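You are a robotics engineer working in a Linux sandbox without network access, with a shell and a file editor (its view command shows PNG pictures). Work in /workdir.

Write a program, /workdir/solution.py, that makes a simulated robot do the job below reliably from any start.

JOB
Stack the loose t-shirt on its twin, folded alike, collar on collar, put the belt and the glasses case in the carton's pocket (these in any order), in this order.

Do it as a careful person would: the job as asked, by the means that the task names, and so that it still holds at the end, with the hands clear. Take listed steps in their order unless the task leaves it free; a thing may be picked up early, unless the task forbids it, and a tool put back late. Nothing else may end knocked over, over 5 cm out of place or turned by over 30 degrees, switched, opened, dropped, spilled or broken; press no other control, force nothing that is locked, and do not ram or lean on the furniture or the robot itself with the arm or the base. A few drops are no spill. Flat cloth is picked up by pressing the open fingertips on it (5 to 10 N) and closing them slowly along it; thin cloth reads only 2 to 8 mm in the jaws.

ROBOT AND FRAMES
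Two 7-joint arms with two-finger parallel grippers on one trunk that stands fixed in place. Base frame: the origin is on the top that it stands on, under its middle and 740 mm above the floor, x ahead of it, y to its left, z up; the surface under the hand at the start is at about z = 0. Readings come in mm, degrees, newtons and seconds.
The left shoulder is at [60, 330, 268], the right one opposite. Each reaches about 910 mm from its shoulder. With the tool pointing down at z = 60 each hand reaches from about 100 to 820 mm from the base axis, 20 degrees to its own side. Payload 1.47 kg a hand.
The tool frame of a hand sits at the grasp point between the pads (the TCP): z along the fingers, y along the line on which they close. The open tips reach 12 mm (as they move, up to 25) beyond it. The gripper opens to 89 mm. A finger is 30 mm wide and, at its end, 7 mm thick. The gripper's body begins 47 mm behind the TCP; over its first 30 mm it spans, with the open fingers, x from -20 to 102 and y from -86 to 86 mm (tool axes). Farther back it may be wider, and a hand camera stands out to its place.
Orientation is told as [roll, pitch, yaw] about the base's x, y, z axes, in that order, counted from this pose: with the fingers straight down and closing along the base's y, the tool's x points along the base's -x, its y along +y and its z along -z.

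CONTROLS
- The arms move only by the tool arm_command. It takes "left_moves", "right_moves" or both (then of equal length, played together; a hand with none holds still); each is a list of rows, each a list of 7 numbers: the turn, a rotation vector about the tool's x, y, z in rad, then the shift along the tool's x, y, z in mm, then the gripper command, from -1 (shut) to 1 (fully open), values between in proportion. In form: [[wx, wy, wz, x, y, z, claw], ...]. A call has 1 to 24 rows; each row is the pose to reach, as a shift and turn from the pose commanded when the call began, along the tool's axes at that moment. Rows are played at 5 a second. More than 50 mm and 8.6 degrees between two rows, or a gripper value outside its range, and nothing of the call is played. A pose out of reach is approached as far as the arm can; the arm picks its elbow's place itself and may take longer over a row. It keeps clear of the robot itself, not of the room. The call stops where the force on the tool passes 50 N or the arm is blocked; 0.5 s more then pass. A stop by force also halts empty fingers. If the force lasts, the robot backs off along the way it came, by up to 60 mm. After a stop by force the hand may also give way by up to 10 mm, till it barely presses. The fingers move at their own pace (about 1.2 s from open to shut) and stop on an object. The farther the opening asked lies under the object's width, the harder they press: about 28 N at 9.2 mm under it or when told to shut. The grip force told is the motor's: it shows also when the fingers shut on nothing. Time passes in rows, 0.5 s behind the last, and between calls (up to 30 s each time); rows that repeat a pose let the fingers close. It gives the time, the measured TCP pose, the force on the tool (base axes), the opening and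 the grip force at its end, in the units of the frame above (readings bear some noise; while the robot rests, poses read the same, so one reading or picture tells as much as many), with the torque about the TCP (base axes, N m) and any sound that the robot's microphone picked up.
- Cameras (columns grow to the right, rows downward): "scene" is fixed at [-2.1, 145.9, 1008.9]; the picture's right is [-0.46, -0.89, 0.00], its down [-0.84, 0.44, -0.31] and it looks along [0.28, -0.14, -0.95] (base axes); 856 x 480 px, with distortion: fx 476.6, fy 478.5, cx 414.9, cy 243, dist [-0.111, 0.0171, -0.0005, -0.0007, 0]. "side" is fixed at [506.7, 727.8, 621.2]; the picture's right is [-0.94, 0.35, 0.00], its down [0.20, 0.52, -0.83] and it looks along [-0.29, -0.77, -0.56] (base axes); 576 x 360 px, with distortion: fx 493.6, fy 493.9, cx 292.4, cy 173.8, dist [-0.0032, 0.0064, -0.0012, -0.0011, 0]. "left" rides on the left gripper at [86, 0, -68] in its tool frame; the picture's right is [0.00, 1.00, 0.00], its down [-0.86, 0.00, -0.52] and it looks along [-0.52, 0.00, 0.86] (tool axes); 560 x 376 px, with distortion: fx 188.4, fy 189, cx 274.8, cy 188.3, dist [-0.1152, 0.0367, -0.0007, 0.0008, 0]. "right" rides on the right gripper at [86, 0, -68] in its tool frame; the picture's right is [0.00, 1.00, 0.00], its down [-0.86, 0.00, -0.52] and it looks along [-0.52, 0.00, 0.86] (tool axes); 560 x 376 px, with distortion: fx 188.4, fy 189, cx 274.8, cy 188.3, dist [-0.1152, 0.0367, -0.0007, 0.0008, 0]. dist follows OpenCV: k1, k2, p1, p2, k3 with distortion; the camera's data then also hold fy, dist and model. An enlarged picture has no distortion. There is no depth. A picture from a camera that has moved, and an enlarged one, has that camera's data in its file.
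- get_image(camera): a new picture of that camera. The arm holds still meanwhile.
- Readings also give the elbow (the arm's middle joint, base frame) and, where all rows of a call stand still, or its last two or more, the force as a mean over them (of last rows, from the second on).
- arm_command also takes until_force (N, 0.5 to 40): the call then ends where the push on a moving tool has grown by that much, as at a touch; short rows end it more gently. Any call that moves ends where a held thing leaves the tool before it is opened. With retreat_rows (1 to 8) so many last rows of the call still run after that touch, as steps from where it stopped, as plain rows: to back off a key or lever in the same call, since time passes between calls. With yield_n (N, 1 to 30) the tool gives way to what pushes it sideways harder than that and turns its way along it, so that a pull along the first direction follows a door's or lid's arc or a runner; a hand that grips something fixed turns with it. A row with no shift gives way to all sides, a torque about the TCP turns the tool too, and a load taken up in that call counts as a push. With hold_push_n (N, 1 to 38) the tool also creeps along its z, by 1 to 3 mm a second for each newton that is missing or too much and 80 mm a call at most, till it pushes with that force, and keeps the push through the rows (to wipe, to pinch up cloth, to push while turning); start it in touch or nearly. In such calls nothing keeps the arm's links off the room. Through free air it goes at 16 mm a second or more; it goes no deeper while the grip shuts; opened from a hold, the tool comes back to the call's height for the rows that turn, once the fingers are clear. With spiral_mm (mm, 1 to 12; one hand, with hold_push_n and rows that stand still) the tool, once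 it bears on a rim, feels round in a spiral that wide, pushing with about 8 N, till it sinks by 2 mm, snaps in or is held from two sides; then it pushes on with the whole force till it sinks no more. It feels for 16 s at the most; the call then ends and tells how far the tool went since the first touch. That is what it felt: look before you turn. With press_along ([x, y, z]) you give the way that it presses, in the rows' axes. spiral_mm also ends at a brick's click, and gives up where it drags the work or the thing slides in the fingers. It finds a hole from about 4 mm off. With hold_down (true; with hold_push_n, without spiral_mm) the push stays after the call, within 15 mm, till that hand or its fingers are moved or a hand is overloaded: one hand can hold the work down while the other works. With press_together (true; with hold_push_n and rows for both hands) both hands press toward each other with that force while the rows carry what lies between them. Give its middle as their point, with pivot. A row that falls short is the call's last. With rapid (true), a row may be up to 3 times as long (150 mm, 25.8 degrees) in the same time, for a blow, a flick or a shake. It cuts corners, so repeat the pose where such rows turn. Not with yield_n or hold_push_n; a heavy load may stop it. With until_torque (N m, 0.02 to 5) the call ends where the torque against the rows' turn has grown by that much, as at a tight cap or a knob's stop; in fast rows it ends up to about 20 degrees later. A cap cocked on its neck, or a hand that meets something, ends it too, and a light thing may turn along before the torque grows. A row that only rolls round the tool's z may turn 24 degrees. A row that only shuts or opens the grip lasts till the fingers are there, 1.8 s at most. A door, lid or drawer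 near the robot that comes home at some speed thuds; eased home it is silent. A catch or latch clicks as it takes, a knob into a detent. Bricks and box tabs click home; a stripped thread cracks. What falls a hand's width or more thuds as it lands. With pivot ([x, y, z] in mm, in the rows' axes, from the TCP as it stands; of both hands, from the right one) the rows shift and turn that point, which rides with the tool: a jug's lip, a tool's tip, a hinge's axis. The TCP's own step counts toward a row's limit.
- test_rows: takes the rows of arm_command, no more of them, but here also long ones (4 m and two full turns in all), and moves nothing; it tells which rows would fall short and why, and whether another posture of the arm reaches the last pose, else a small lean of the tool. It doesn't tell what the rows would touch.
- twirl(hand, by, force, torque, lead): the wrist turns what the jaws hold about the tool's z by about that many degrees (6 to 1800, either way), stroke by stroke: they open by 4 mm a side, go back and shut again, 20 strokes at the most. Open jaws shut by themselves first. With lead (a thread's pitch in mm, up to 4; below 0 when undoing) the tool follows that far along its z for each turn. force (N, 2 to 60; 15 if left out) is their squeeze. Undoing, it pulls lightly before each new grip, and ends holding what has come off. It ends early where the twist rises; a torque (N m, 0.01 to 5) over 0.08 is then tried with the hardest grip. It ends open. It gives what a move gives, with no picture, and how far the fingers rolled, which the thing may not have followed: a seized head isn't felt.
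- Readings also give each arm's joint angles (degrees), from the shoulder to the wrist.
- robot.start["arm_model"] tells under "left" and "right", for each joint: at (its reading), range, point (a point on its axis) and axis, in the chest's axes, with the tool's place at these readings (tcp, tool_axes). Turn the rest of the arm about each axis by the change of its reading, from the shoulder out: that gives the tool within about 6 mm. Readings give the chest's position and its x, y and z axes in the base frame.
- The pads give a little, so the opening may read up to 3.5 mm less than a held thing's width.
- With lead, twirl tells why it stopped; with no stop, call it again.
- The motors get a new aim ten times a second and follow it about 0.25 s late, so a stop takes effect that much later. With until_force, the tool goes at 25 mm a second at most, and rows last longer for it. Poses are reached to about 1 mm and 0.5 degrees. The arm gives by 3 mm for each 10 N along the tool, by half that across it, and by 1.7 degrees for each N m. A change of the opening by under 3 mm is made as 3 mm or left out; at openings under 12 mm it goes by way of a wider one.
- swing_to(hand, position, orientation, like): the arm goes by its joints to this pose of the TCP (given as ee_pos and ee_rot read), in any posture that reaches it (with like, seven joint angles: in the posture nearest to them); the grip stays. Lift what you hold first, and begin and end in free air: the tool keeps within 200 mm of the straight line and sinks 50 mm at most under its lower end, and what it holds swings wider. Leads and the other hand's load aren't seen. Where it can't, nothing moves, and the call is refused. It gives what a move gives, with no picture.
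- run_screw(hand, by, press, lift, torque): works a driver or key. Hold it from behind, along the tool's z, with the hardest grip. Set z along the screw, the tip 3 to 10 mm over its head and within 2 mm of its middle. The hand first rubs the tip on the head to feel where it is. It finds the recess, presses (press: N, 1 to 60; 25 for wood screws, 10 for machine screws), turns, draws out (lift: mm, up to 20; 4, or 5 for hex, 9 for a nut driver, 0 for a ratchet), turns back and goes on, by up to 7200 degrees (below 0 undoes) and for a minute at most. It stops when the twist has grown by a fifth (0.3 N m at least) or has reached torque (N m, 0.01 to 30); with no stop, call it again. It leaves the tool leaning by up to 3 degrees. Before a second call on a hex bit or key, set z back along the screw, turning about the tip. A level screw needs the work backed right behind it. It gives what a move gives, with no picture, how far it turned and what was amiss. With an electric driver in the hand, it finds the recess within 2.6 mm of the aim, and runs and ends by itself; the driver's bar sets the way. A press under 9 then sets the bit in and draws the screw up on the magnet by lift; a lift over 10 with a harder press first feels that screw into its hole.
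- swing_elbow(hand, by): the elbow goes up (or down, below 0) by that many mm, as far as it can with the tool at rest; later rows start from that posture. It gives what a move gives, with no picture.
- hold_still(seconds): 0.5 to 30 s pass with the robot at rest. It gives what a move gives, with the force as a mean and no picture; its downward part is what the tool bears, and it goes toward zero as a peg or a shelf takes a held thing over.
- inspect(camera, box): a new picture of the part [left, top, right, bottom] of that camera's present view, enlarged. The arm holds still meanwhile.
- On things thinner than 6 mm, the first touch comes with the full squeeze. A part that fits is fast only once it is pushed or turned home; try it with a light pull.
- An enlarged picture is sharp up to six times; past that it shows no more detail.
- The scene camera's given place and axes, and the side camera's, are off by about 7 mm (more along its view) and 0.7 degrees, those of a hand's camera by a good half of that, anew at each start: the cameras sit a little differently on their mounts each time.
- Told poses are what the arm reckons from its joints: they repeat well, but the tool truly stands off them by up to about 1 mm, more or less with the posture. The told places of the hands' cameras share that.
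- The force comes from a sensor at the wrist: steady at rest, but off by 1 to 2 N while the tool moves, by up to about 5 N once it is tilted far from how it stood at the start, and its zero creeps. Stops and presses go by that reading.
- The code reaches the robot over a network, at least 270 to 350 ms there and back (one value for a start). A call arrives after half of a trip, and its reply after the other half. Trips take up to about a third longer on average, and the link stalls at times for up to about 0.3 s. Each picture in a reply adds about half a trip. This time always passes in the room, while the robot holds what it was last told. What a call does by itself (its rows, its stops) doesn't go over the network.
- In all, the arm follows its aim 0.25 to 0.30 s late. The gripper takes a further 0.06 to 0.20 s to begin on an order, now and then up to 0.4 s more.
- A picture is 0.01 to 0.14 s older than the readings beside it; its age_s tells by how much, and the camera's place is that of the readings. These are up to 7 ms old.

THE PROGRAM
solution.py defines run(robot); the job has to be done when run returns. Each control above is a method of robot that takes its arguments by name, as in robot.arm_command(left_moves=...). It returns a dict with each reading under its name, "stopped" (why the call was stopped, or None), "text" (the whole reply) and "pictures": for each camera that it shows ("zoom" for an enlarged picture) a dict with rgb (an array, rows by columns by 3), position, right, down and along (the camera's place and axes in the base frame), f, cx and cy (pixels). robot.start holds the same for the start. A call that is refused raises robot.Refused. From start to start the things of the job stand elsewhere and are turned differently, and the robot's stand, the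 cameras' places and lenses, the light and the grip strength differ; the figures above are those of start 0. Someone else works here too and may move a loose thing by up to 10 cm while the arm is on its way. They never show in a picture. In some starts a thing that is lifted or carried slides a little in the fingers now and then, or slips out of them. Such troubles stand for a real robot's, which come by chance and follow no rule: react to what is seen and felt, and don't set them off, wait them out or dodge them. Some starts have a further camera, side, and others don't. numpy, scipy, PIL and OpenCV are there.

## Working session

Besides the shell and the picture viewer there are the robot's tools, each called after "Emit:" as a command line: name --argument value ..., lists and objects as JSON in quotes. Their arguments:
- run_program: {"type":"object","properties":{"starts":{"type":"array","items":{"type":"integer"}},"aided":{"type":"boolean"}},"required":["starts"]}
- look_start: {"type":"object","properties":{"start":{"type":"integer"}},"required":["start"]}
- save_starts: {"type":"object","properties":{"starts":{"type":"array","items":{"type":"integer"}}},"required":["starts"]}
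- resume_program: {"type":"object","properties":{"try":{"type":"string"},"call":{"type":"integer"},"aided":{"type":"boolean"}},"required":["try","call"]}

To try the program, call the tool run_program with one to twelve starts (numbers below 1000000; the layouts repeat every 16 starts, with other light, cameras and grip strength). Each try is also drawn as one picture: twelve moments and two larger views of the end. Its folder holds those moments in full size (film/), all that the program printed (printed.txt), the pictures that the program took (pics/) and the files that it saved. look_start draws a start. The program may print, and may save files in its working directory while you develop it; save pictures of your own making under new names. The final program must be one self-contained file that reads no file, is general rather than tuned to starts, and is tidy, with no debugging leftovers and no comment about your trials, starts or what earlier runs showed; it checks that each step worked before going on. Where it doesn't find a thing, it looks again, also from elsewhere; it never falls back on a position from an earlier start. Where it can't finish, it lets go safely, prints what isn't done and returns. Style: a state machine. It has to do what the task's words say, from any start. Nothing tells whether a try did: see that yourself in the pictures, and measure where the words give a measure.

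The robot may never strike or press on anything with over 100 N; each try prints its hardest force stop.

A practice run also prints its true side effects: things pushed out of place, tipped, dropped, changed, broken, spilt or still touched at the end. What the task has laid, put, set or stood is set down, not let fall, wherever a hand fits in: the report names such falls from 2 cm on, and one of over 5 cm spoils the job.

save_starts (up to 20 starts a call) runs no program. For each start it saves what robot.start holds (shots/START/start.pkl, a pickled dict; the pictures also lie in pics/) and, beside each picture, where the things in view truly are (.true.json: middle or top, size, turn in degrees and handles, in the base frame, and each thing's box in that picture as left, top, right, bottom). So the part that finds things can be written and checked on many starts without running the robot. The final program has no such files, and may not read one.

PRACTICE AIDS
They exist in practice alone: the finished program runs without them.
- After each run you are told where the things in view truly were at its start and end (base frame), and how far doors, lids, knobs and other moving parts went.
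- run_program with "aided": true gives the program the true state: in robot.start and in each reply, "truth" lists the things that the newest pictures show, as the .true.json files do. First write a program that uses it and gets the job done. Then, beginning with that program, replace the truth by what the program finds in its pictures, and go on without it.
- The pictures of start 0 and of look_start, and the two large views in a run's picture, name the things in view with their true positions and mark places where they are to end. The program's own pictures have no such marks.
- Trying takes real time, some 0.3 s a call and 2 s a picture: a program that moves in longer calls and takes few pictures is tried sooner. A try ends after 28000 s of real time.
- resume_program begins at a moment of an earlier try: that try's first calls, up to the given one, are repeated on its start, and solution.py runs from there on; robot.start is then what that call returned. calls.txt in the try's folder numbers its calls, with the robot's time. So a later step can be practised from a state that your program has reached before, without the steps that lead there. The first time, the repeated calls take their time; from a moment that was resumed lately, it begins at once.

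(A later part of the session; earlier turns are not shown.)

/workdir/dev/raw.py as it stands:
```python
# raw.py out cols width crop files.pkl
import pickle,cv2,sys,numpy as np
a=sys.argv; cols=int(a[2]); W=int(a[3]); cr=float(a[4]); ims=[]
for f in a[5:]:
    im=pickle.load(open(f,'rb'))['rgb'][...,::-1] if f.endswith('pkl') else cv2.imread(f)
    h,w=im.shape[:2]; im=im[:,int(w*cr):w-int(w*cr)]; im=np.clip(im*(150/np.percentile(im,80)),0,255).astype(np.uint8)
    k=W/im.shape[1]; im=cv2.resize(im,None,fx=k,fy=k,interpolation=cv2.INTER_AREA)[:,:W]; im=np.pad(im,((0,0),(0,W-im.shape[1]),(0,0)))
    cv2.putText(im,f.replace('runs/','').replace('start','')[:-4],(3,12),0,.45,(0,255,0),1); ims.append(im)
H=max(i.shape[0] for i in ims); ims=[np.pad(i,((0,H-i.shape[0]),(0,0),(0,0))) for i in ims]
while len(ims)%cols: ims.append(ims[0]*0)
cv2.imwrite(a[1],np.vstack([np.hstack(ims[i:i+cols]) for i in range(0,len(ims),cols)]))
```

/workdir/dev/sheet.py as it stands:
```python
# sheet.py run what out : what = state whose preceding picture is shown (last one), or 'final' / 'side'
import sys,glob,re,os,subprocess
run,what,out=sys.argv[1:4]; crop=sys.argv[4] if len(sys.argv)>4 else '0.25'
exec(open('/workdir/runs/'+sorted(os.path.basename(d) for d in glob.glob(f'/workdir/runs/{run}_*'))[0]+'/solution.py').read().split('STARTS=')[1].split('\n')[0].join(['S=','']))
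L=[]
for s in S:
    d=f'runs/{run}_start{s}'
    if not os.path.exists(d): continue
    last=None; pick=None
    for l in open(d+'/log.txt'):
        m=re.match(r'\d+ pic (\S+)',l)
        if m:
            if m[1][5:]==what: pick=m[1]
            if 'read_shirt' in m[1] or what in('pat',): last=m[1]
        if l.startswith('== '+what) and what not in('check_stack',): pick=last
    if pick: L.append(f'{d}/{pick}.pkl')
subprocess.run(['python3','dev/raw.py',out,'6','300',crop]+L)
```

Emit:
run_program --starts '[240,241,242,243,244,245,246,247,248,236,237,251]' --aided true

```text
start 240: the program ran to its end; ended at 254 s after 103 calls; force stops 0; side effects: none; picture: runs/022_start240/film.png
truly, at the start (base frame, mm): yellow t-shirt middle [536.0, -81.0, 30.0], its own corners (two of the hem, then the upper outer ends) [[505.0, -103.0, 7.0], [533.0, -100.0, 1.0], [609.0, -153.0, 1.0], [488.0, 11.0, 1.0]], the middle of its top edge [573.0, -47.0, 1.0], 21% lying open; belt middle [129.0, 42.0, 13.0], turned -114.0 degrees; carton's pocket top [446.0, 108.0, 4.0], turned -88.0 degrees; glasses case middle [225.0, 121.0, 18.0], turned 17.0 degrees; returns carton middle [441.0, 227.0, 23.0], turned -88.0 degrees; folded yellow t-shirt middle [437.0, 269.0, 14.0], turned -88.0 degrees
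truly, at the end (base frame, mm): yellow t-shirt middle [448.0, 274.0, 36.0], its own corners (two of the hem, then the upper outer ends) [[535.0, 316.0, 35.0], [532.0, 264.0, 42.0], [495.0, 242.0, 34.0], [480.0, 318.0, 39.0]], the middle of its top edge [541.0, 268.0, 55.0], 28% lying open; belt middle [129.0, 42.0, 13.0], turned -114.0 degrees; carton's pocket top [446.0, 108.0, 4.0], turned -88.0 degrees; glasses case middle [225.0, 121.0, 18.0], turned 17.0 degrees; returns carton middle [441.0, 227.0, 23.0], turned -88.0 degrees; folded yellow t-shirt middle [438.0, 269.0, 14.0], turned -88.0 degrees; little bottle middle [324.0, -497.0, 39.0], turned -45.0 degrees; little bottle middle [456.0, -501.0, 39.0], turned -120.0 degrees; soap middle [390.0, -525.0, 28.0], turned -82.0 degrees; nail brush middle [324.0, -565.0, 35.0], turned -96.0 degrees; little bottle middle [456.0, -565.0, 39.0], turned -95.0 degrees; soap middle [390.0, -605.0, 28.0], turned -96.0 degrees; little bottle middle [456.0, -629.0, 39.0], turned -70.0 degrees; gift box middle [338.0, -565.0, 17.0], turned 0.0 degrees

start 241: the program ran to its end; ended at 273 s after 116 calls; force stops 0; side effects: ret carton was pushed out of place; picture: runs/022_start241/film.png
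truly, at the start (base frame, mm): yellow t-shirt middle [431.0, 84.0, 30.0], its own corners (two of the hem, then the upper outer ends) [[404.0, 58.0, 8.0], [431.0, 65.0, 1.0], [514.0, 23.0, 1.0], [371.0, 170.0, 1.0]], the middle of its top edge [463.0, 123.0, 1.0], 22% lying open; belt middle [192.0, 356.0, 13.0], turned -164.0 degrees; carton's pocket top [463.0, 307.0, 4.0], turned -92.0 degrees; glasses case middle [209.0, 522.0, 18.0], turned 22.0 degrees; thumb nut middle [311.0, 985.0, 70.0], turned -90.0 degrees; scrap tray middle [378.0, 717.0, 20.0], turned -90.0 degrees; guide bar middle [311.0, 985.0, 54.0], turned -90.0 degrees; blue roller middle [398.0, 854.0, 40.0], turned -90.0 degrees; little bottle middle [324.0, -297.0, 39.0], turned -45.0 degrees; little bottle middle [456.0, -301.0, 39.0], turned -120.0 degrees
truly, at the end (base frame, mm): yellow t-shirt middle [473.0, 319.0, 36.0], its own corners (two of the hem, then the upper outer ends) [[569.0, 357.0, 34.0], [571.0, 222.0, 20.0], [481.0, 320.0, 38.0], [490.0, 365.0, 41.0]], the middle of its top edge [553.0, 322.0, 55.0], 28% lying open; belt middle [192.0, 356.0, 13.0], turned -164.0 degrees; carton's pocket top [464.0, 162.0, 4.0], turned -91.0 degrees; glasses case middle [209.0, 522.0, 18.0], turned 22.0 degrees; returns carton middle [467.0, 281.0, 23.0], turned -91.0 degrees; folded yellow t-shirt middle [467.0, 324.0, 14.0], turned -92.0 degrees; little bottle middle [456.0, -429.0, 39.0], turned -70.0 degrees; soap middle [390.0, -405.0, 28.0], turned -96.0 degrees; nail brush middle [324.0, -365.0, 35.0], turned -96.0 degrees; little bottle middle [456.0, -365.0, 39.0], turned -95.0 degrees; soap middle [390.0, -325.0, 28.0], turned -82.0 degrees; little bottle middle [324.0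, -297.0, 39.0], turned -45.0 degrees; little bottle middle [456.0, -301.0, 39.0], turned -120.0 degrees; gift box middle [338.0, -365.0, 17.0], turned 0.0 degrees; pink towel middle [339.0, -646.0, 4.0], its own corners [[188.0, -502.0, 3.0], [196.0, -780.0, 7.0], [487.0, -793.0, 3.0], [487.0, -497.0, 3.0]], 97% lying open

start 242: the program ran to its end; ended at 246 s after 103 calls; force stops 0; side effects: none; picture: runs/022_start242/film.png
truly, at the start (base frame, mm): yellow t-shirt middle [463.0, -113.0, 30.0], its own corners (two of the hem, then the upper outer ends) [[428.0, -128.0, 7.0], [455.0, -131.0, 1.0], [516.0, -202.0, 1.0], [440.0, -12.0, 1.0]], the middle of its top edge [507.0, -90.0, 1.0], 21% lying open; belt middle [243.0, 125.0, 13.0], turned -174.0 degrees; carton's pocket top [433.0, 116.0, 4.0], turned -90.0 degrees; glasses case middle [176.0, 239.0, 18.0], turned 157.0 degrees; folded yellow t-shirt middle [431.0, 277.0, 14.0], turned -91.0 degrees; returns carton middle [433.0, 235.0, 23.0], turned -90.0 degrees; scrap tray middle [378.0, 517.0, 20.0], turned -90.0 degrees
truly, at the end (base frame, mm): yellow t-shirt middle [436.0, 284.0, 36.0], its own corners (two of the hem, then the upper outer ends) [[535.0, 326.0, 32.0], [521.0, 274.0, 38.0], [469.0, 265.0, 34.0], [476.0, 338.0, 34.0]], the middle of its top edge [554.0, 281.0, 33.0], 28% lying open; belt middle [243.0, 125.0, 13.0], turned -174.0 degrees; carton's pocket top [433.0, 116.0, 4.0], turned -90.0 degrees; glasses case middle [176.0, 239.0, 18.0], turned 157.0 degrees; returns carton middle [433.0, 235.0, 23.0], turned -90.0 degrees; folded yellow t-shirt middle [432.0, 277.0, 14.0], turned -91.0 degrees; little bottle middle [324.0, -497.0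, 39.0], turned -45.0 degrees; little bottle middle [456.0, -501.0, 39.0], turned -120.0 degrees; soap middle [390.0, -525.0, 28.0], turned -82.0 degrees; nail brush middle [324.0, -565.0, 35.0], turned -96.0 degrees; little bottle middle [456.0, -565.0, 39.0], turned -95.0 degrees; soap middle [390.0, -605.0, 28.0], turned -96.0 degrees; little bottle middle [456.0, -629.0, 39.0], turned -70.0 degrees; gift box middle [338.0, -565.0, 17.0], turned 0.0 degrees; scrap tray middle [378.0, 517.0, 20.0], turned -90.0 degrees

start 243: the program ran to its end; ended at 256 s after 106 calls; force stops 0; side effects: none; picture: runs/022_start243/film.png
truly, at the start (base frame, mm): yellow t-shirt middle [456.0, -105.0, 30.0], its own corners (two of the hem, then the upper outer ends) [[419.0, -113.0, 7.0], [446.0, -121.0, 1.0], [495.0, -200.0, 1.0], [448.0, -1.0, 1.0]], the middle of its top edge [503.0, -88.0, 1.0], 21% lying open; belt middle [217.0, 68.0, 13.0], turned 11.0 degrees; carton's pocket top [457.0, 115.0, 4.0], turned -91.0 degrees; glasses case middle [80.0, 150.0, 18.0], turned -31.0 degrees; folded yellow t-shirt middle [458.0, 277.0, 14.0], turned -92.0 degrees; returns carton middle [460.0, 234.0, 23.0], turned -91.0 degrees; scrap tray middle [328.0, 517.0, 20.0], turned -90.0 degrees; little bottle middle [406.0, -501.0, 39.0], turned -120.0 degrees
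truly, at the end (base frame, mm): yellow t-shirt middle [458.0, 279.0, 37.0], its own corners (two of the hem, then the upper outer ends) [[556.0, 313.0, 41.0], [547.0, 261.0, 41.0], [492.0, 261.0, 32.0], [498.0, 322.0, 34.0]], the middle of its top edge [530.0, 276.0, 47.0], 26% lying open; belt middle [217.0, 68.0, 13.0], turned 11.0 degrees; carton's pocket top [457.0, 115.0, 4.0], turned -91.0 degrees; glasses case middle [80.0, 150.0, 18.0], turned -31.0 degrees; returns carton middle [460.0, 234.0, 23.0], turned -91.0 degrees; folded yellow t-shirt middle [459.0, 277.0, 14.0], turned -92.0 degrees; little bottle middle [406.0, -501.0, 39.0], turned -120.0 degrees; soap middle [340.0, -525.0, 28.0], turned -82.0 degrees; little bottle middle [406.0, -565.0, 39.0], turned -95.0 degrees; little bottle middle [274.0, -497.0, 39.0], turned -45.0 degrees; nail brush middle [274.0, -565.0, 35.0], turned -96.0 degrees; soap middle [340.0, -605.0, 28.0], turned -96.0 degrees; little bottle middle [406.0, -629.0, 39.0], turned -70.0 degrees; gift box middle [288.0, -565.0, 17.0], turned 0.0 degrees

start 244: the program ran to its end; ended at 261 s after 103 calls; force stops 0; side effects: none; picture: runs/022_start244/film.png
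truly, at the start (base frame, mm): yellow t-shirt middle [518.0, -103.0, 30.0], its own corners (two of the hem, then the upper outer ends) [[482.0, -115.0, 8.0], [510.0, -120.0, 1.0], [567.0, -193.0, 1.0], [500.0, 0.0, 1.0]], the middle of its top edge [563.0, -81.0, 2.0], 21% lying open; belt middle [139.0, 177.0, 13.0], turned -34.0 degrees; carton's pocket top [453.0, 116.0, 4.0], turned -92.0 degrees; glasses case middle [231.0, 173.0, 18.0], turned 179.0 degrees; folded yellow t-shirt middle [456.0, 278.0, 14.0], turned -92.0 degrees; returns carton middle [457.0, 235.0, 23.0], turned -92.0 degrees; scrap tray middle [378.0, 517.0, 20.0], turned -90.0 degrees
truly, at the end (base frame, mm): yellow t-shirt middle [459.0, 278.0, 35.0], its own corners (two of the hem, then the upper outer ends) [[547.0, 308.0, 35.0], [544.0, 222.0, 33.0], [471.0, 273.0, 35.0], [512.0, 340.0, 36.0]], the middle of its top edge [577.0, 278.0, 23.0], 30% lying open; belt middle [139.0, 177.0, 13.0], turned -34.0 degrees; carton's pocket top [453.0, 116.0, 4.0], turned -92.0 degrees; glasses case middle [231.0, 173.0, 18.0], turned 179.0 degrees; returns carton middle [457.0, 235.0, 23.0], turned -92.0 degrees; folded yellow t-shirt middle [457.0, 278.0, 14.0], turned -92.0 degrees; little bottle middle [324.0, -497.0, 39.0], turned -45.0 degrees; little bottle middle [456.0, -501.0, 39.0], turned -120.0 degrees; soap middle [390.0, -525.0, 28.0], turned -82.0 degrees; nail brush middle [324.0, -565.0, 35.0], turned -96.0 degrees; little bottle middle [456.0, -565.0, 39.0], turned -95.0 degrees; soap middle [390.0, -605.0, 28.0], turned -96.0 degrees; little bottle middle [456.0, -629.0, 39.0], turned -70.0 degrees; gift box middle [338.0, -565.0, 17.0], turned 0.0 degrees; scrap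 tray middle [378.0, 517.0, 20.0], turned -90.0 degrees

start 245: the program ran to its end; ended at 268 s after 104 calls; force stops 0; side effects: none; picture: runs/022_start245/film.png
truly, at the start (base frame, mm): yellow t-shirt middle [489.0, -113.0, 30.0], its own corners (two of the hem, then the upper outer ends) [[454.0, -129.0, 7.0], [481.0, -131.0, 1.0], [545.0, -199.0, 1.0], [461.0, -13.0, 1.0]], the middle of its top edge [531.0, -88.0, 1.0], 21% lying open; belt middle [227.0, 73.0, 13.0], turned -96.0 degrees; carton's pocket top [431.0, 111.0, 4.0], turned -92.0 degrees; glasses case middle [173.0, 235.0, 18.0], turned 42.0 degrees; folded yellow t-shirt middle [435.0, 272.0, 14.0], turned -93.0 degrees; returns carton middle [435.0, 229.0, 23.0], turned -92.0 degrees; scrap tray middle [378.0, 517.0, 20.0], turned -90.0 degrees; blue roller middle [398.0, 654.0, 40.0], turned -90.0 degrees
truly, at the end (base frame, mm): yellow t-shirt middle [439.0, 279.0, 37.0], its own corners (two of the hem, then the upper outer ends) [[528.0, 290.0, 36.0], [518.0, 248.0, 34.0], [480.0, 249.0, 37.0], [491.0, 356.0, 39.0]], the middle of its top edge [554.0, 273.0, 20.0], 27% lying open; belt middle [227.0, 73.0, 13.0], turned -96.0 degrees; carton's pocket top [431.0, 111.0, 4.0], turned -92.0 degrees; glasses case middle [173.0, 235.0, 18.0], turned 42.0 degrees; returns carton middle [435.0, 229.0, 23.0], turned -92.0 degrees; folded yellow t-shirt middle [436.0, 272.0, 14.0], turned -93.0 degrees; little bottle middle [324.0, -497.0, 39.0], turned -45.0 degrees; little bottle middle [456.0, -501.0, 39.0], turned -120.0 degrees; soap middle [390.0, -525.0, 28.0], turned -82.0 degrees; nail brush middle [324.0, -565.0, 35.0], turned -96.0 degrees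; little bottle middle [456.0, -565.0, 39.0], turned -95.0 degrees; soap middle [390.0, -605.0, 28.0], turned -96.0 degrees; little bottle middle [456.0, -629.0, 39.0], turned -70.0 degrees; gift box middle [338.0, -565.0, 17.0], turned 0.0 degrees; scrap tray middle [378.0, 517.0, 20.0], turned -90.0 degrees

start 246: the program ran to its end; ended at 257 s after 103 calls; force stops 0; side effects: none; picture: runs/022_start246/film.png
truly, at the start (base frame, mm): yellow t-shirt middle [490.0, -109.0, 30.0], its own corners (two of the hem, then the upper outer ends) [[452.0, -110.0, 8.0], [476.0, -123.0, 1.0], [510.0, -210.0, 1.0], [502.0, -6.0, 1.0]], the middle of its top edge [539.0, -101.0, 1.0], 21% lying open; belt middle [187.0, 109.0, 13.0], turned -90.0 degrees; carton's pocket top [436.0, 104.0, 4.0], turned -89.0 degrees; glasses case middle [186.0, 244.0, 18.0], turned -31.0 degrees; folded yellow t-shirt middle [431.0, 266.0, 14.0], turned -90.0 degrees; returns carton middle [434.0, 223.0, 23.0], turned -89.0 degrees
truly, at the end (base frame, mm): yellow t-shirt middle [432.0, 269.0, 36.0], its own corners (two of the hem, then the upper outer ends) [[525.0, 318.0, 38.0], [519.0, 225.0, 32.0], [469.0, 262.0, 30.0], [450.0, 315.0, 32.0]], the middle of its top edge [507.0, 268.0, 51.0], 29% lying open; belt middle [187.0, 109.0, 13.0], turned -90.0 degrees; carton's pocket top [436.0, 104.0, 4.0], turned -89.0 degrees; glasses case middle [186.0, 244.0, 18.0], turned -31.0 degrees; returns carton middle [434.0, 223.0, 23.0], turned -89.0 degrees; folded yellow t-shirt middle [432.0, 266.0, 14.0], turned -89.0 degrees; little bottle middle [324.0, -497.0, 39.0], turned -45.0 degrees; little bottle middle [456.0, -501.0, 39.0], turned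 -120.0 degrees; soap middle [390.0, -525.0, 28.0], turned -82.0 degrees; nail brush middle [324.0, -565.0, 35.0], turned -96.0 degrees; little bottle middle [456.0, -565.0, 39.0], turned -95.0 degrees; soap middle [390.0, -605.0, 28.0], turned -96.0 degrees; little bottle middle [456.0, -629.0, 39.0], turned -70.0 degrees; gift box middle [338.0, -565.0, 17.0], turned 0.0 degrees

start 247: the program ran to its end; ended at 249 s after 103 calls; force stops 0; side effects: none; picture: runs/022_start247/film.png
truly, at the start (base frame, mm): yellow t-shirt middle [506.0, -123.0, 30.0], its own corners (two of the hem, then the upper outer ends) [[470.0, -133.0, 8.0], [496.0, -139.0, 1.0], [550.0, -216.0, 1.0], [494.0, -19.0, 1.0]], the middle of its top edge [552.0, -104.0, 1.0], 22% lying open; belt middle [176.0, 89.0, 13.0], turned 110.0 degrees; carton's pocket top [507.0, 114.0, 4.0], turned -86.0 degrees; glasses case middle [225.0, 294.0, 18.0], turned 164.0 degrees; folded yellow t-shirt middle [494.0, 275.0, 14.0], turned -87.0 degrees; returns carton middle [500.0, 233.0, 23.0], turned -86.0 degrees; scrap tray middle [378.0, 517.0, 20.0], turned -90.0 degrees; blue roller middle [398.0, 654.0, 40.0], turned -90.0 degrees; blue roller middle [398.0, 706.0, 40.0], turned -90.0 degrees
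truly, at the end (base frame, mm): yellow t-shirt middle [498.0, 283.0, 35.0], its own corners (two of the hem, then the upper outer ends) [[582.0, 356.0, 34.0], [581.0, 260.0, 35.0], [530.0, 273.0, 29.0], [543.0, 311.0, 33.0]], the middle of its top edge [617.0, 288.0, 22.0], 31% lying open; belt middle [176.0, 89.0, 13.0], turned 110.0 degrees; carton's pocket top [507.0, 114.0, 4.0], turned -86.0 degrees; glasses case middle [225.0, 294.0, 18.0], turned 164.0 degrees; returns carton middle [500.0, 233.0, 23.0], turned -86.0 degrees; folded yellow t-shirt middle [495.0, 275.0, 14.0], turned -87.0 degrees; little bottle middle [324.0, -497.0, 39.0], turned -45.0 degrees; little bottle middle [456.0, -501.0, 39.0], turned -120.0 degrees; soap middle [390.0, -525.0, 28.0], turned -82.0 degrees; nail brush middle [324.0, -565.0, 35.0], turned -96.0 degrees; little bottle middle [456.0, -565.0, 39.0], turned -95.0 degrees; soap middle [390.0, -605.0, 28.0], turned -96.0 degrees; little bottle middle [456.0, -629.0, 39.0], turned -70.0 degrees; gift box middle [338.0, -565.0, 17.0], turned 0.0 degrees

start 248: the program ran to its end; ended at 288 s after 121 calls; force stops 0; side effects: ret carton was pushed out of place; picture: runs/022_start248/film.png
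truly, at the start (base frame, mm): yellow t-shirt middle [521.0, 205.0, 30.0], its own corners (two of the hem, then the upper outer ends) [[494.0, 179.0, 8.0], [521.0, 186.0, 1.0], [604.0, 144.0, 1.0], [461.0, 290.0, 1.0]], the middle of its top edge [553.0, 244.0, 1.0], 21% lying open; belt middle [141.0, 600.0, 13.0], turned 0.0 degrees; carton's pocket top [424.0, 409.0, 4.0], turned -91.0 degrees; glasses case middle [180.0, 440.0, 18.0], turned -99.0 degrees; little bottle middle [456.0, -201.0, 39.0], turned -120.0 degrees; little bottle middle [324.0, -197.0, 39.0], turned -45.0 degrees; soap middle [390.0, -225.0, 28.0], turned -82.0 degrees; little bottle middle [456.0, -265.0, 39.0], turned -95.0 degrees
truly, at the end (base frame, mm): yellow t-shirt middle [428.0, 353.0, 37.0], its own corners (two of the hem, then the upper outer ends) [[522.0, 371.0, 39.0], [512.0, 336.0, 36.0], [463.0, 313.0, 38.0], [477.0, 380.0, 36.0]], the middle of its top edge [508.0, 349.0, 56.0], 24% lying open; belt middle [141.0, 600.0, 13.0], turned 0.0 degrees; carton's pocket top [424.0, 191.0, 4.0], turned -91.0 degrees; glasses case middle [180.0, 440.0, 18.0], turned -99.0 degrees; returns carton middle [425.0, 310.0, 23.0], turned -91.0 degrees; folded yellow t-shirt middle [424.0, 354.0, 14.0], turned -91.0 degrees; little bottle middle [456.0, -329.0, 39.0], turned -70.0 degrees; pink towel middle [338.0, -546.0, 4.0], its own corners [[188.0, -402.0, 3.0], [196.0, -680.0, 7.0], [487.0, -693.0, 3.0], [487.0, -397.0, 3.0]], 97% lying open; soap middle [390.0, -305.0, 28.0], turned -96.0 degrees; nail brush middle [324.0, -265.0, 35.0], turned -96.0 degrees; little bottle middle [456.0, -265.0, 39.0], turned -95.0 degrees; soap middle [390.0, -225.0, 28.0], turned -82.0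 degrees; gift box middle [338.0, -265.0, 17.0], turned 0.0 degrees; little bottle middle [324.0, -197.0, 39.0], turned -45.0 degrees; little bottle middle [456.0, -201.0, 39.0], turned -120.0 degrees
fold_second_side: a move ended early (out of reach)

start 236: the program ran to its end; ended at 258 s after 103 calls; force stops 0; side effects: none; picture: runs/022_start236/film.png
truly, at the start (base frame, mm): yellow t-shirt middle [532.0, -78.0, 30.0], its own corners (two of the hem, then the upper outer ends) [[502.0, -101.0, 8.0], [529.0, -97.0, 1.0], [607.0, -149.0, 1.0], [482.0, 13.0, 1.0]], the middle of its top edge [568.0, -44.0, 1.0], 21% lying open; belt middle [89.0, 180.0, 13.0], turned -5.0 degrees; carton's pocket top [514.0, 114.0, 4.0], turned -90.0 degrees; glasses case middle [231.0, 212.0, 18.0], turned 170.0 degrees; folded yellow t-shirt middle [511.0, 276.0, 14.0], turned -90.0 degrees; returns carton middle [514.0, 233.0, 23.0], turned -90.0 degrees; scrap tray middle [378.0, 517.0, 20.0], turned -90.0 degrees
truly, at the end (base frame, mm): yellow t-shirt middle [517.0, 279.0, 36.0], its own corners (two of the hem, then the upper outer ends) [[603.0, 316.0, 34.0], [615.0, 231.0, 32.0], [551.0, 272.0, 31.0], [567.0, 338.0, 35.0]], the middle of its top edge [633.0, 273.0, 24.0], 29% lying open; belt middle [89.0, 180.0, 13.0], turned -5.0 degrees; carton's pocket top [514.0, 114.0, 4.0], turned -90.0 degrees; glasses case middle [231.0, 212.0, 18.0], turned 170.0 degrees; returns carton middle [514.0, 233.0, 23.0], turned -90.0 degrees; folded yellow t-shirt middle [513.0, 276.0, 14.0], turned -90.0 degrees; little bottle middle [324.0, -497.0, 39.0], turned -45.0 degrees; little bottle middle [456.0, -501.0, 39.0], turned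 -120.0 degrees; soap middle [390.0, -525.0, 28.0], turned -82.0 degrees; nail brush middle [324.0, -565.0, 35.0], turned -96.0 degrees; little bottle middle [456.0, -565.0, 39.0], turned -95.0 degrees; soap middle [390.0, -605.0, 28.0], turned -96.0 degrees; little bottle middle [456.0, -629.0, 39.0], turned -70.0 degrees; gift box middle [338.0, -565.0, 17.0], turned 0.0 degrees

start 237: the program ran to its end; ended at 266 s after 105 calls; force stops 0; side effects: none; picture: runs/022_start237/film.png
truly, at the start (base frame, mm): yellow t-shirt middle [459.0, -116.0, 30.0], its own corners (two of the hem, then the upper outer ends) [[425.0, -133.0, 8.0], [452.0, -135.0, 1.0], [519.0, -200.0, 1.0], [426.0, -17.0, 1.0]], the middle of its top edge [500.0, -89.0, 1.0], 21% lying open; belt middle [101.0, 72.0, 13.0], turned -163.0 degrees; carton's pocket top [421.0, 106.0, 4.0], turned -92.0 degrees; glasses case middle [88.0, 187.0, 18.0], turned -106.0 degrees; folded yellow t-shirt middle [424.0, 268.0, 14.0], turned -93.0 degrees; returns carton middle [425.0, 225.0, 23.0], turned -92.0 degrees; scrap tray middle [328.0, 517.0, 20.0], turned -90.0 degrees
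truly, at the end (base frame, mm): yellow t-shirt middle [431.0, 271.0, 35.0], its own corners (two of the hem, then the upper outer ends) [[528.0, 368.0, 38.0], [530.0, 185.0, 33.0], [454.0, 266.0, 29.0], [466.0, 337.0, 36.0]], the middle of its top edge [548.0, 264.0, 25.0], 31% lying open; belt middle [101.0, 72.0, 13.0], turned -163.0 degrees; carton's pocket top [421.0, 106.0, 4.0], turned -92.0 degrees; glasses case middle [88.0, 187.0, 18.0], turned -106.0 degrees; returns carton middle [425.0, 225.0, 23.0], turned -92.0 degrees; folded yellow t-shirt middle [425.0, 268.0, 14.0], turned -93.0 degrees; little bottle middle [406.0, -501.0, 39.0], turned -120.0 degrees; soap middle [340.0, -525.0, 28.0], turned -82.0 degrees; little bottle middle [406.0, -565.0, 39.0], turned -95.0 degrees; little bottle middle [274.0, -497.0, 39.0], turned -45.0 degrees; nail brush middle [274.0, -565.0, 35.0], turned -96.0 degrees; soap middle [340.0, -605.0, 28.0], turned -96.0 degrees; little bottle middle [406.0, -629.0, 39.0], turned -70.0 degrees; gift box middle [288.0, -565.0, 17.0], turned 0.0 degrees

start 251: the program ran to its end; ended at 282 s after 120 calls; force stops 0; side effects: ret carton was pushed out of place; picture: runs/022_start251/film.png
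truly, at the start (base frame, mm): yellow t-shirt middle [429.0, 187.0, 30.0], its own corners (two of the hem, then the upper outer ends) [[392.0, 180.0, 7.0], [418.0, 171.0, 1.0], [465.0, 91.0, 1.0], [425.0, 291.0, 1.0]], the middle of its top edge [477.0, 202.0, 1.0], 21% lying open; belt middle [178.0, 378.0, 13.0], turned -170.0 degrees; carton's pocket top [421.0, 417.0, 4.0], turned -89.0 degrees; glasses case middle [78.0, 536.0, 18.0], turned -162.0 degrees; little bottle middle [456.0, -201.0, 39.0], turned -120.0 degrees; little bottle middle [324.0, -197.0, 39.0], turned -45.0 degrees; soap middle [390.0, -225.0, 28.0], turned -82.0 degrees; little bottle middle [456.0, -265.0, 39.0], turned -95.0 degrees; nail brush middle [324.0, -265.0, 35.0], turned -96.0 degrees; soap middle [390.0, -305.0, 28.0], turned -96.0 degrees; little bottle middle [456.0, -329.0, 39.0], turned -70.0 degrees; gift box middle [338.0, -265.0, 17.0], turned 0.0 degrees
truly, at the end (base frame, mm): yellow t-shirt middle [421.0, 346.0, 37.0], its own corners (two of the hem, then the upper outer ends) [[510.0, 364.0, 43.0], [517.0, 323.0, 40.0], [409.0, 318.0, 41.0], [453.0, 397.0, 34.0]], the middle of its top edge [489.0, 353.0, 60.0], 27% lying open; belt middle [178.0, 378.0, 13.0], turned -170.0 degrees; carton's pocket top [420.0, 191.0, 4.0], turned -89.0 degrees; glasses case middle [78.0, 536.0, 18.0], turned -162.0 degrees; returns carton middle [417.0, 310.0, 23.0], turned -89.0 degrees; folded yellow t-shirt middle [415.0, 353.0, 14.0], turned -90.0 degrees; little bottle middle [456.0, -329.0, 39.0], turned -70.0 degrees; pink towel middle [338.0, -546.0, 4.0], its own corners [[188.0, -402.0, 3.0], [196.0, -680.0, 7.0], [487.0, -693.0, 3.0], [487.0, -397.0, 3.0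]], 97% lying open; soap middle [390.0, -305.0, 28.0], turned -96.0 degrees; nail brush middle [324.0, -265.0, 35.0], turned -96.0 degrees; little bottle middle [456.0, -265.0, 39.0], turned -95.0 degrees; soap middle [390.0, -225.0, 28.0], turned -82.0 degrees; gift box middle [338.0, -265.0, 17.0], turned 0.0 degrees; little bottle middle [324.0, -197.0, 39.0], turned -45.0 degrees; little bottle middle [456.0, -201.0, 39.0], turned -120.0 degrees
fold_second_side: a move ended early (out of reach)
```

```bash
cd /workdir; python3 dev/sheet.py 022 check_stack v/c.png; python3 dev/sheet.py 022 fetch_carton v/x.png >/dev/null; cat > dev/sum.py <<'E'
import sys,re,glob
run=sys.argv[1]
S=eval(open(sorted(glob.glob(f'runs/{run}_*'))[0]+'/solution.py').read().split('STARTS=')[1].split('\n')[0])
for s in S:
    L=open(f'runs/{run}_start{s}/log.txt').read()
    print(s,re.findall(r'stack over (.*)',L)[-1:],'top',re.findall(r'pic p\d+_check_stack .*,(\d+)\]\n',L),' '.join(a+'x'+b for a,b in re.findall(r'shirt \w+ .* L (\d+).* W (\d+)',L)[2:]),re.findall(r'first fold at (.*)',L),re.findall(r'TROUBLE.*',L))
E
python3 dev/sum.py 022; for s in 248 251; do sed -n '/== fold_second/,/== fetch/p' runs/022_start$s/log.txt | grep -v pic | cut -c1-250 | head -14; done
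```

```text
240 ['[[24.7, 11.1], [-7.4, 3.1]] sail [21.6, 1.1] 643 0.9'] top ['71', '66'] 430x322 431x264 435x189 ['[91.9, 96.6]'] []
241 ['[[11.4, -4.2], [-6.4, 34.1]] sail [18.5, -9.3] 757 0.9'] top ['73', '72'] 441x327 440x260 441x194 441x194 ['[98.7, 99.1]'] []
242 ['[[22.3, 9.0], [-7.8, -1.7]] sail [20.0, 0.7] 697 0.9'] top ['59', '59'] 430x318 429x264 432x185 ['[99.8, 96.4]'] []
243 ['[[-3.4, 6.6], [-7.0, 1.7]] sail [9.9, 2.1] 723 0.9'] top ['72', '64'] 429x321 431x260 435x187 ['[91.9, 92.5]'] []
244 ['[[21.4, 11.8], [-7.6, 14.1]] sail [22.1, -1.3] 794 0.9'] top ['59', '56'] 428x316 432x261 433x191 ['[102.1, 92.6]'] []
245 ['[[13.1, 7.8], [-7.7, -2.6]] sail [15.8, 5.4] 633 0.9'] top ['61', '57'] 430x317 436x260 436x191 ['[96.4, 88.8]'] []
246 ['[[9.3, 24.6], [-3.1, 26.2]] sail [16.5, -1.8] 764 0.8'] top ['79', '78'] 429x317 435x264 435x187 ['[109.9, 96.0]'] []
247 ['[[18.8, 24.3], [-7.3, 12.7]] sail [20.3, 5.5] 652 0.8'] top ['78', '61'] 429x320 441x260 432x190 ['[101.3, 88.1]'] []
248 ['[[17.3, 1.8], [-7.9, -0.4]] sail [12.2, 4.0] 655 0.8'] top ['78', '65'] 431x322 429x258 430x185 433x186 ['[100.1, 97.5]'] ['TROUBLE a move ended early (out of reach)']
236 ['[[12.9, 22.2], [-2.5, 7.2]] sail [15.2, 1.4] 656 0.8'] top ['77', '56'] 432x322 435x259 437x191 ['[96.7, 88.4]'] []
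237 ['[[16.5, 29.0], [-0.1, 12.6]] sail [14.8, 5.9] 704 0.9'] top ['65', '60'] 431x317 437x259 437x193 ['[98.0, 88.5]'] []
251 ['[[2.4, 0.3], [-7.2, 18.5]] sail [15.1, 3.2] 782 0.9'] top ['72', '68'] 432x323 433x264 433x188 434x189 ['[108.2, 100.6]'] ['TROUBLE a move ended early (out of reach)']
== fold_second_side
neck [-430.5, -17.0]
first fold at [100.1, 97.5]
51 arm_c t=138 l[272,242,195] F[0,0,0] o87.9 j[44,-50,-19,160,-15,72,35] r[583,174,197] F[0,0,1] o26.3 j[-114,-59,128,50,45,76,24]
52 arm_c t=140 l[291,242,34] F[0,0,0] o34.4 j[44,-19,-30,173,-23,25,34] r[601,178,38] F[0,0,0] o34.4 j[-110,-72,129,57,44,56,26]
53 push t=144 l[292,225,27] F[-2,3,12] o4.5 j[48,-15,-30,172,-19,22,35] r[607,163,29] F[0,2,6] o2.5 j[-109,-72,129,61,45,53,24]
54 arm_c t=148 l[285,69,46] F[0,0,0] o4.5 j[95,-7,-47,162,38,12,9] r[604,95,41] F[0,0,1] o2.5 j[-107,-74,122,60,35,66,27]
55 arm_c t=150 l[283,41,46] F[0,0,0] o26.3 j[100,-2,-47,158,47,14,6] r[602,53,41] F[0,0,0] o26.3 j[-103,-70,120,73,37,61,21] left hand out of reach, approached as far as the arm can: row 4 (row 4: the arm would meet the other arm; short by 13.0 mm an
TROUBLE a move ended early (out of reach)
56 arm_c t=151 l[283,40,56] F[0,0,0] o26.3 j[97,-6,-46,159,36,13,15] left hand out of reach, approached as far as the arm can: row 1 (row 1: the arm would meet the other arm; short by 26.0 mm and 0.0 degrees)
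57 arm_c t=152 l[284,41,56] F[0,0,0] o26.3 j[97,-6,-46,159,36,13,15] left hand out of reach, approached as far as the arm can: row 1 (row 1: the arm would meet the other arm; short by 34.0 mm and 0.0 degrees)
58 arm_c t=153 l[284,41,56] F[0,0,0] o26.3 j[97,-6,-46,159,36,13,15] left hand out of reach, approached as far as the arm can: row 1 (row 1: the arm would meet the other arm; short by 34.0 mm and 0.0 degrees)
59 arm_c t=155 r[601,54,193] F[0,1,0] o26.3 j[-104,-59,115,65,30,76,20]
60 swing t=158 r[380,-470,325] F[0,0,0] o26.3 j[-23,-25,-1,125,0,80,-24]
== fold_second_side
neck [-433.5, -13.5]
first fold at [108.2, 100.6]
50 arm_c t=132 l[271,234,197] F[0,0,0] o87.6 j[-12,-55,31,158,25,76,-3] r[585,176,195] F[1,0,0] o25.5 j[-114,-59,127,50,46,76,25]
51 arm_c t=134 l[290,235,37] F[0,0,0] o34.5 j[-16,-23,50,171,38,30,-6] r[604,178,36] F[0,0,0] o33.6 j[-110,-73,128,56,45,56,26]
52 push t=138 l[290,217,28] F[0,1,9] o4.5 j[-16,-19,53,170,38,26,-2] r[610,164,29] F[0,0,7] o2.7 j[-110,-72,129,59,46,54,24]
53 arm_c t=142 l[284,81,44] F[1,-1,0] o4.5 j[-2,-8,52,161,61,21,-10] r[606,92,41] F[-1,0,0] o2.7 j[-108,-74,121,59,36,68,27]
54 arm_c t=146 l[281,30,98] F[1,-1,0] o26.4 j[93,-16,-46,159,4,20,41] r[604,38,104] F[-1,0,0] o26.1 j[-102,-64,117,75,34,65,20] left hand out of reach, approached as far as the arm can: row 8 (row 8: the arm would meet the other arm; short by 10.0 mm
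TROUBLE a move ended early (out of reach)
55 arm_c t=147 l[281,29,107] F[1,-1,0] o26.4 j[90,-18,-44,159,2,22,43] left hand out of reach, approached as far as the arm can: row 1 (row 1: the arm would meet the other arm; short by 23.0 mm and 0.0 degrees)
56 arm_c t=148 l[281,30,107] F[1,-1,0] o26.4 j[91,-18,-44,159,2,22,43] left hand out of reach, approached as far as the arm can: row 1 (row 1: the arm would meet the other arm; short by 43.0 mm and 0.0 degrees)
57 arm_c t=150 l[281,30,107] F[1,-1,0] o26.4 j[91,-18,-44,159,2,22,43] left hand out of reach, approached as far as the arm can: row 1 (row 1: the arm would meet the other arm; short by 44.0 mm and 0.0 degrees)
58 arm_c t=151 r[604,38,195] F[-1,0,0] o26.1 j[-102,-58,113,69,30,75,19]
59 swing t=154 r[380,-470,325] F[0,0,0] o26.1 j[-22,-25,-1,125,0,80,-23]
```

View /workdir/v/c.png

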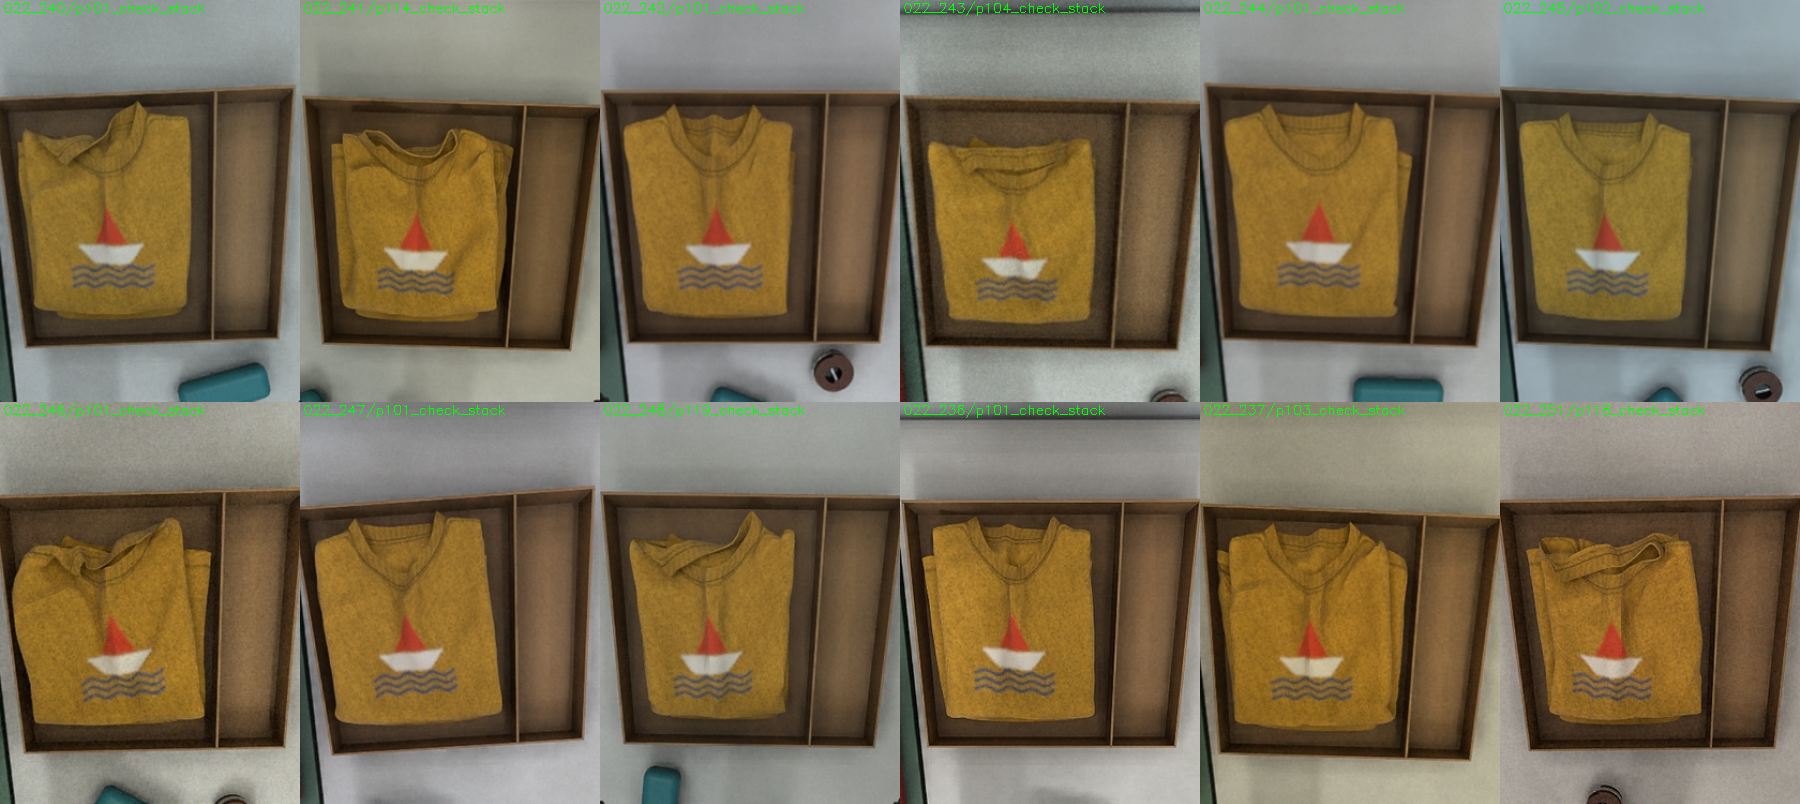

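```bash
cd /workdir && L=""; for s in 240 241 243 246 248 251 242 244 245 247 236 237; do L="$L $(ls runs/022_start$s/p*check_stack.pkl | head -1)"; done; python3 dev/raw.py v/c.png 6 300 0.3 $L; python3 dev/sheet.py 022 half v/s.png 0.0; python3 - <<'E'
import cv2,numpy as np
a=cv2.imread('/workdir/v/c.png'); b=cv2.imread('/workdir/v/s.png'); h=a.shape[0]//2
cv2.imwrite('/workdir/v/c.png',np.vstack([a[60:h-70],a[h+60:-70],b]))
E
sed -n '/== lay_strip/,/== check/p' runs/022_start246/log.txt | cut -c1-200
```

```text
== lay_strip
66 arm_c t=191 l[527,334,483] F[0,-1,0] o3.7 j[-26,8,30,65,-4,108,94] r[521,192,479] F[0,0,-1] o5.2 j[27,31,39,51,-25,72,146]
67 arm_c t=195 l[314,329,255] F[0,-1,0] o3.7 j[-26,-49,20,149,15,78,75] r[316,197,256] F[0,0,0] o5.2 j[33,27,41,83,-18,77,164]
68 pic p068_half []
69 arm_c t=199 l[461,332,77] F[0,-1,1] o3.7 j[-34,-4,36,156,7,12,86] r[463,200,78] F[-1,0,1] o5.2 j[37,44,25,85,-40,51,168]
70 arm_c t=202 l[534,335,157] F[0,0,0] o27.8 j[-36,-4,36,138,3,28,89] r[537,203,157] F[0,0,0] o28.1 j[36,49,26,64,-36,64,156]
71 arm_c t=204 l[456,393,258] F[0,0,0] o27.8 j[-41,-16,29,127,8,68,75] r[462,140,258] F[0,0,0] o28.1 j[25,34,37,71,-20,81,149]
== check_stack
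```

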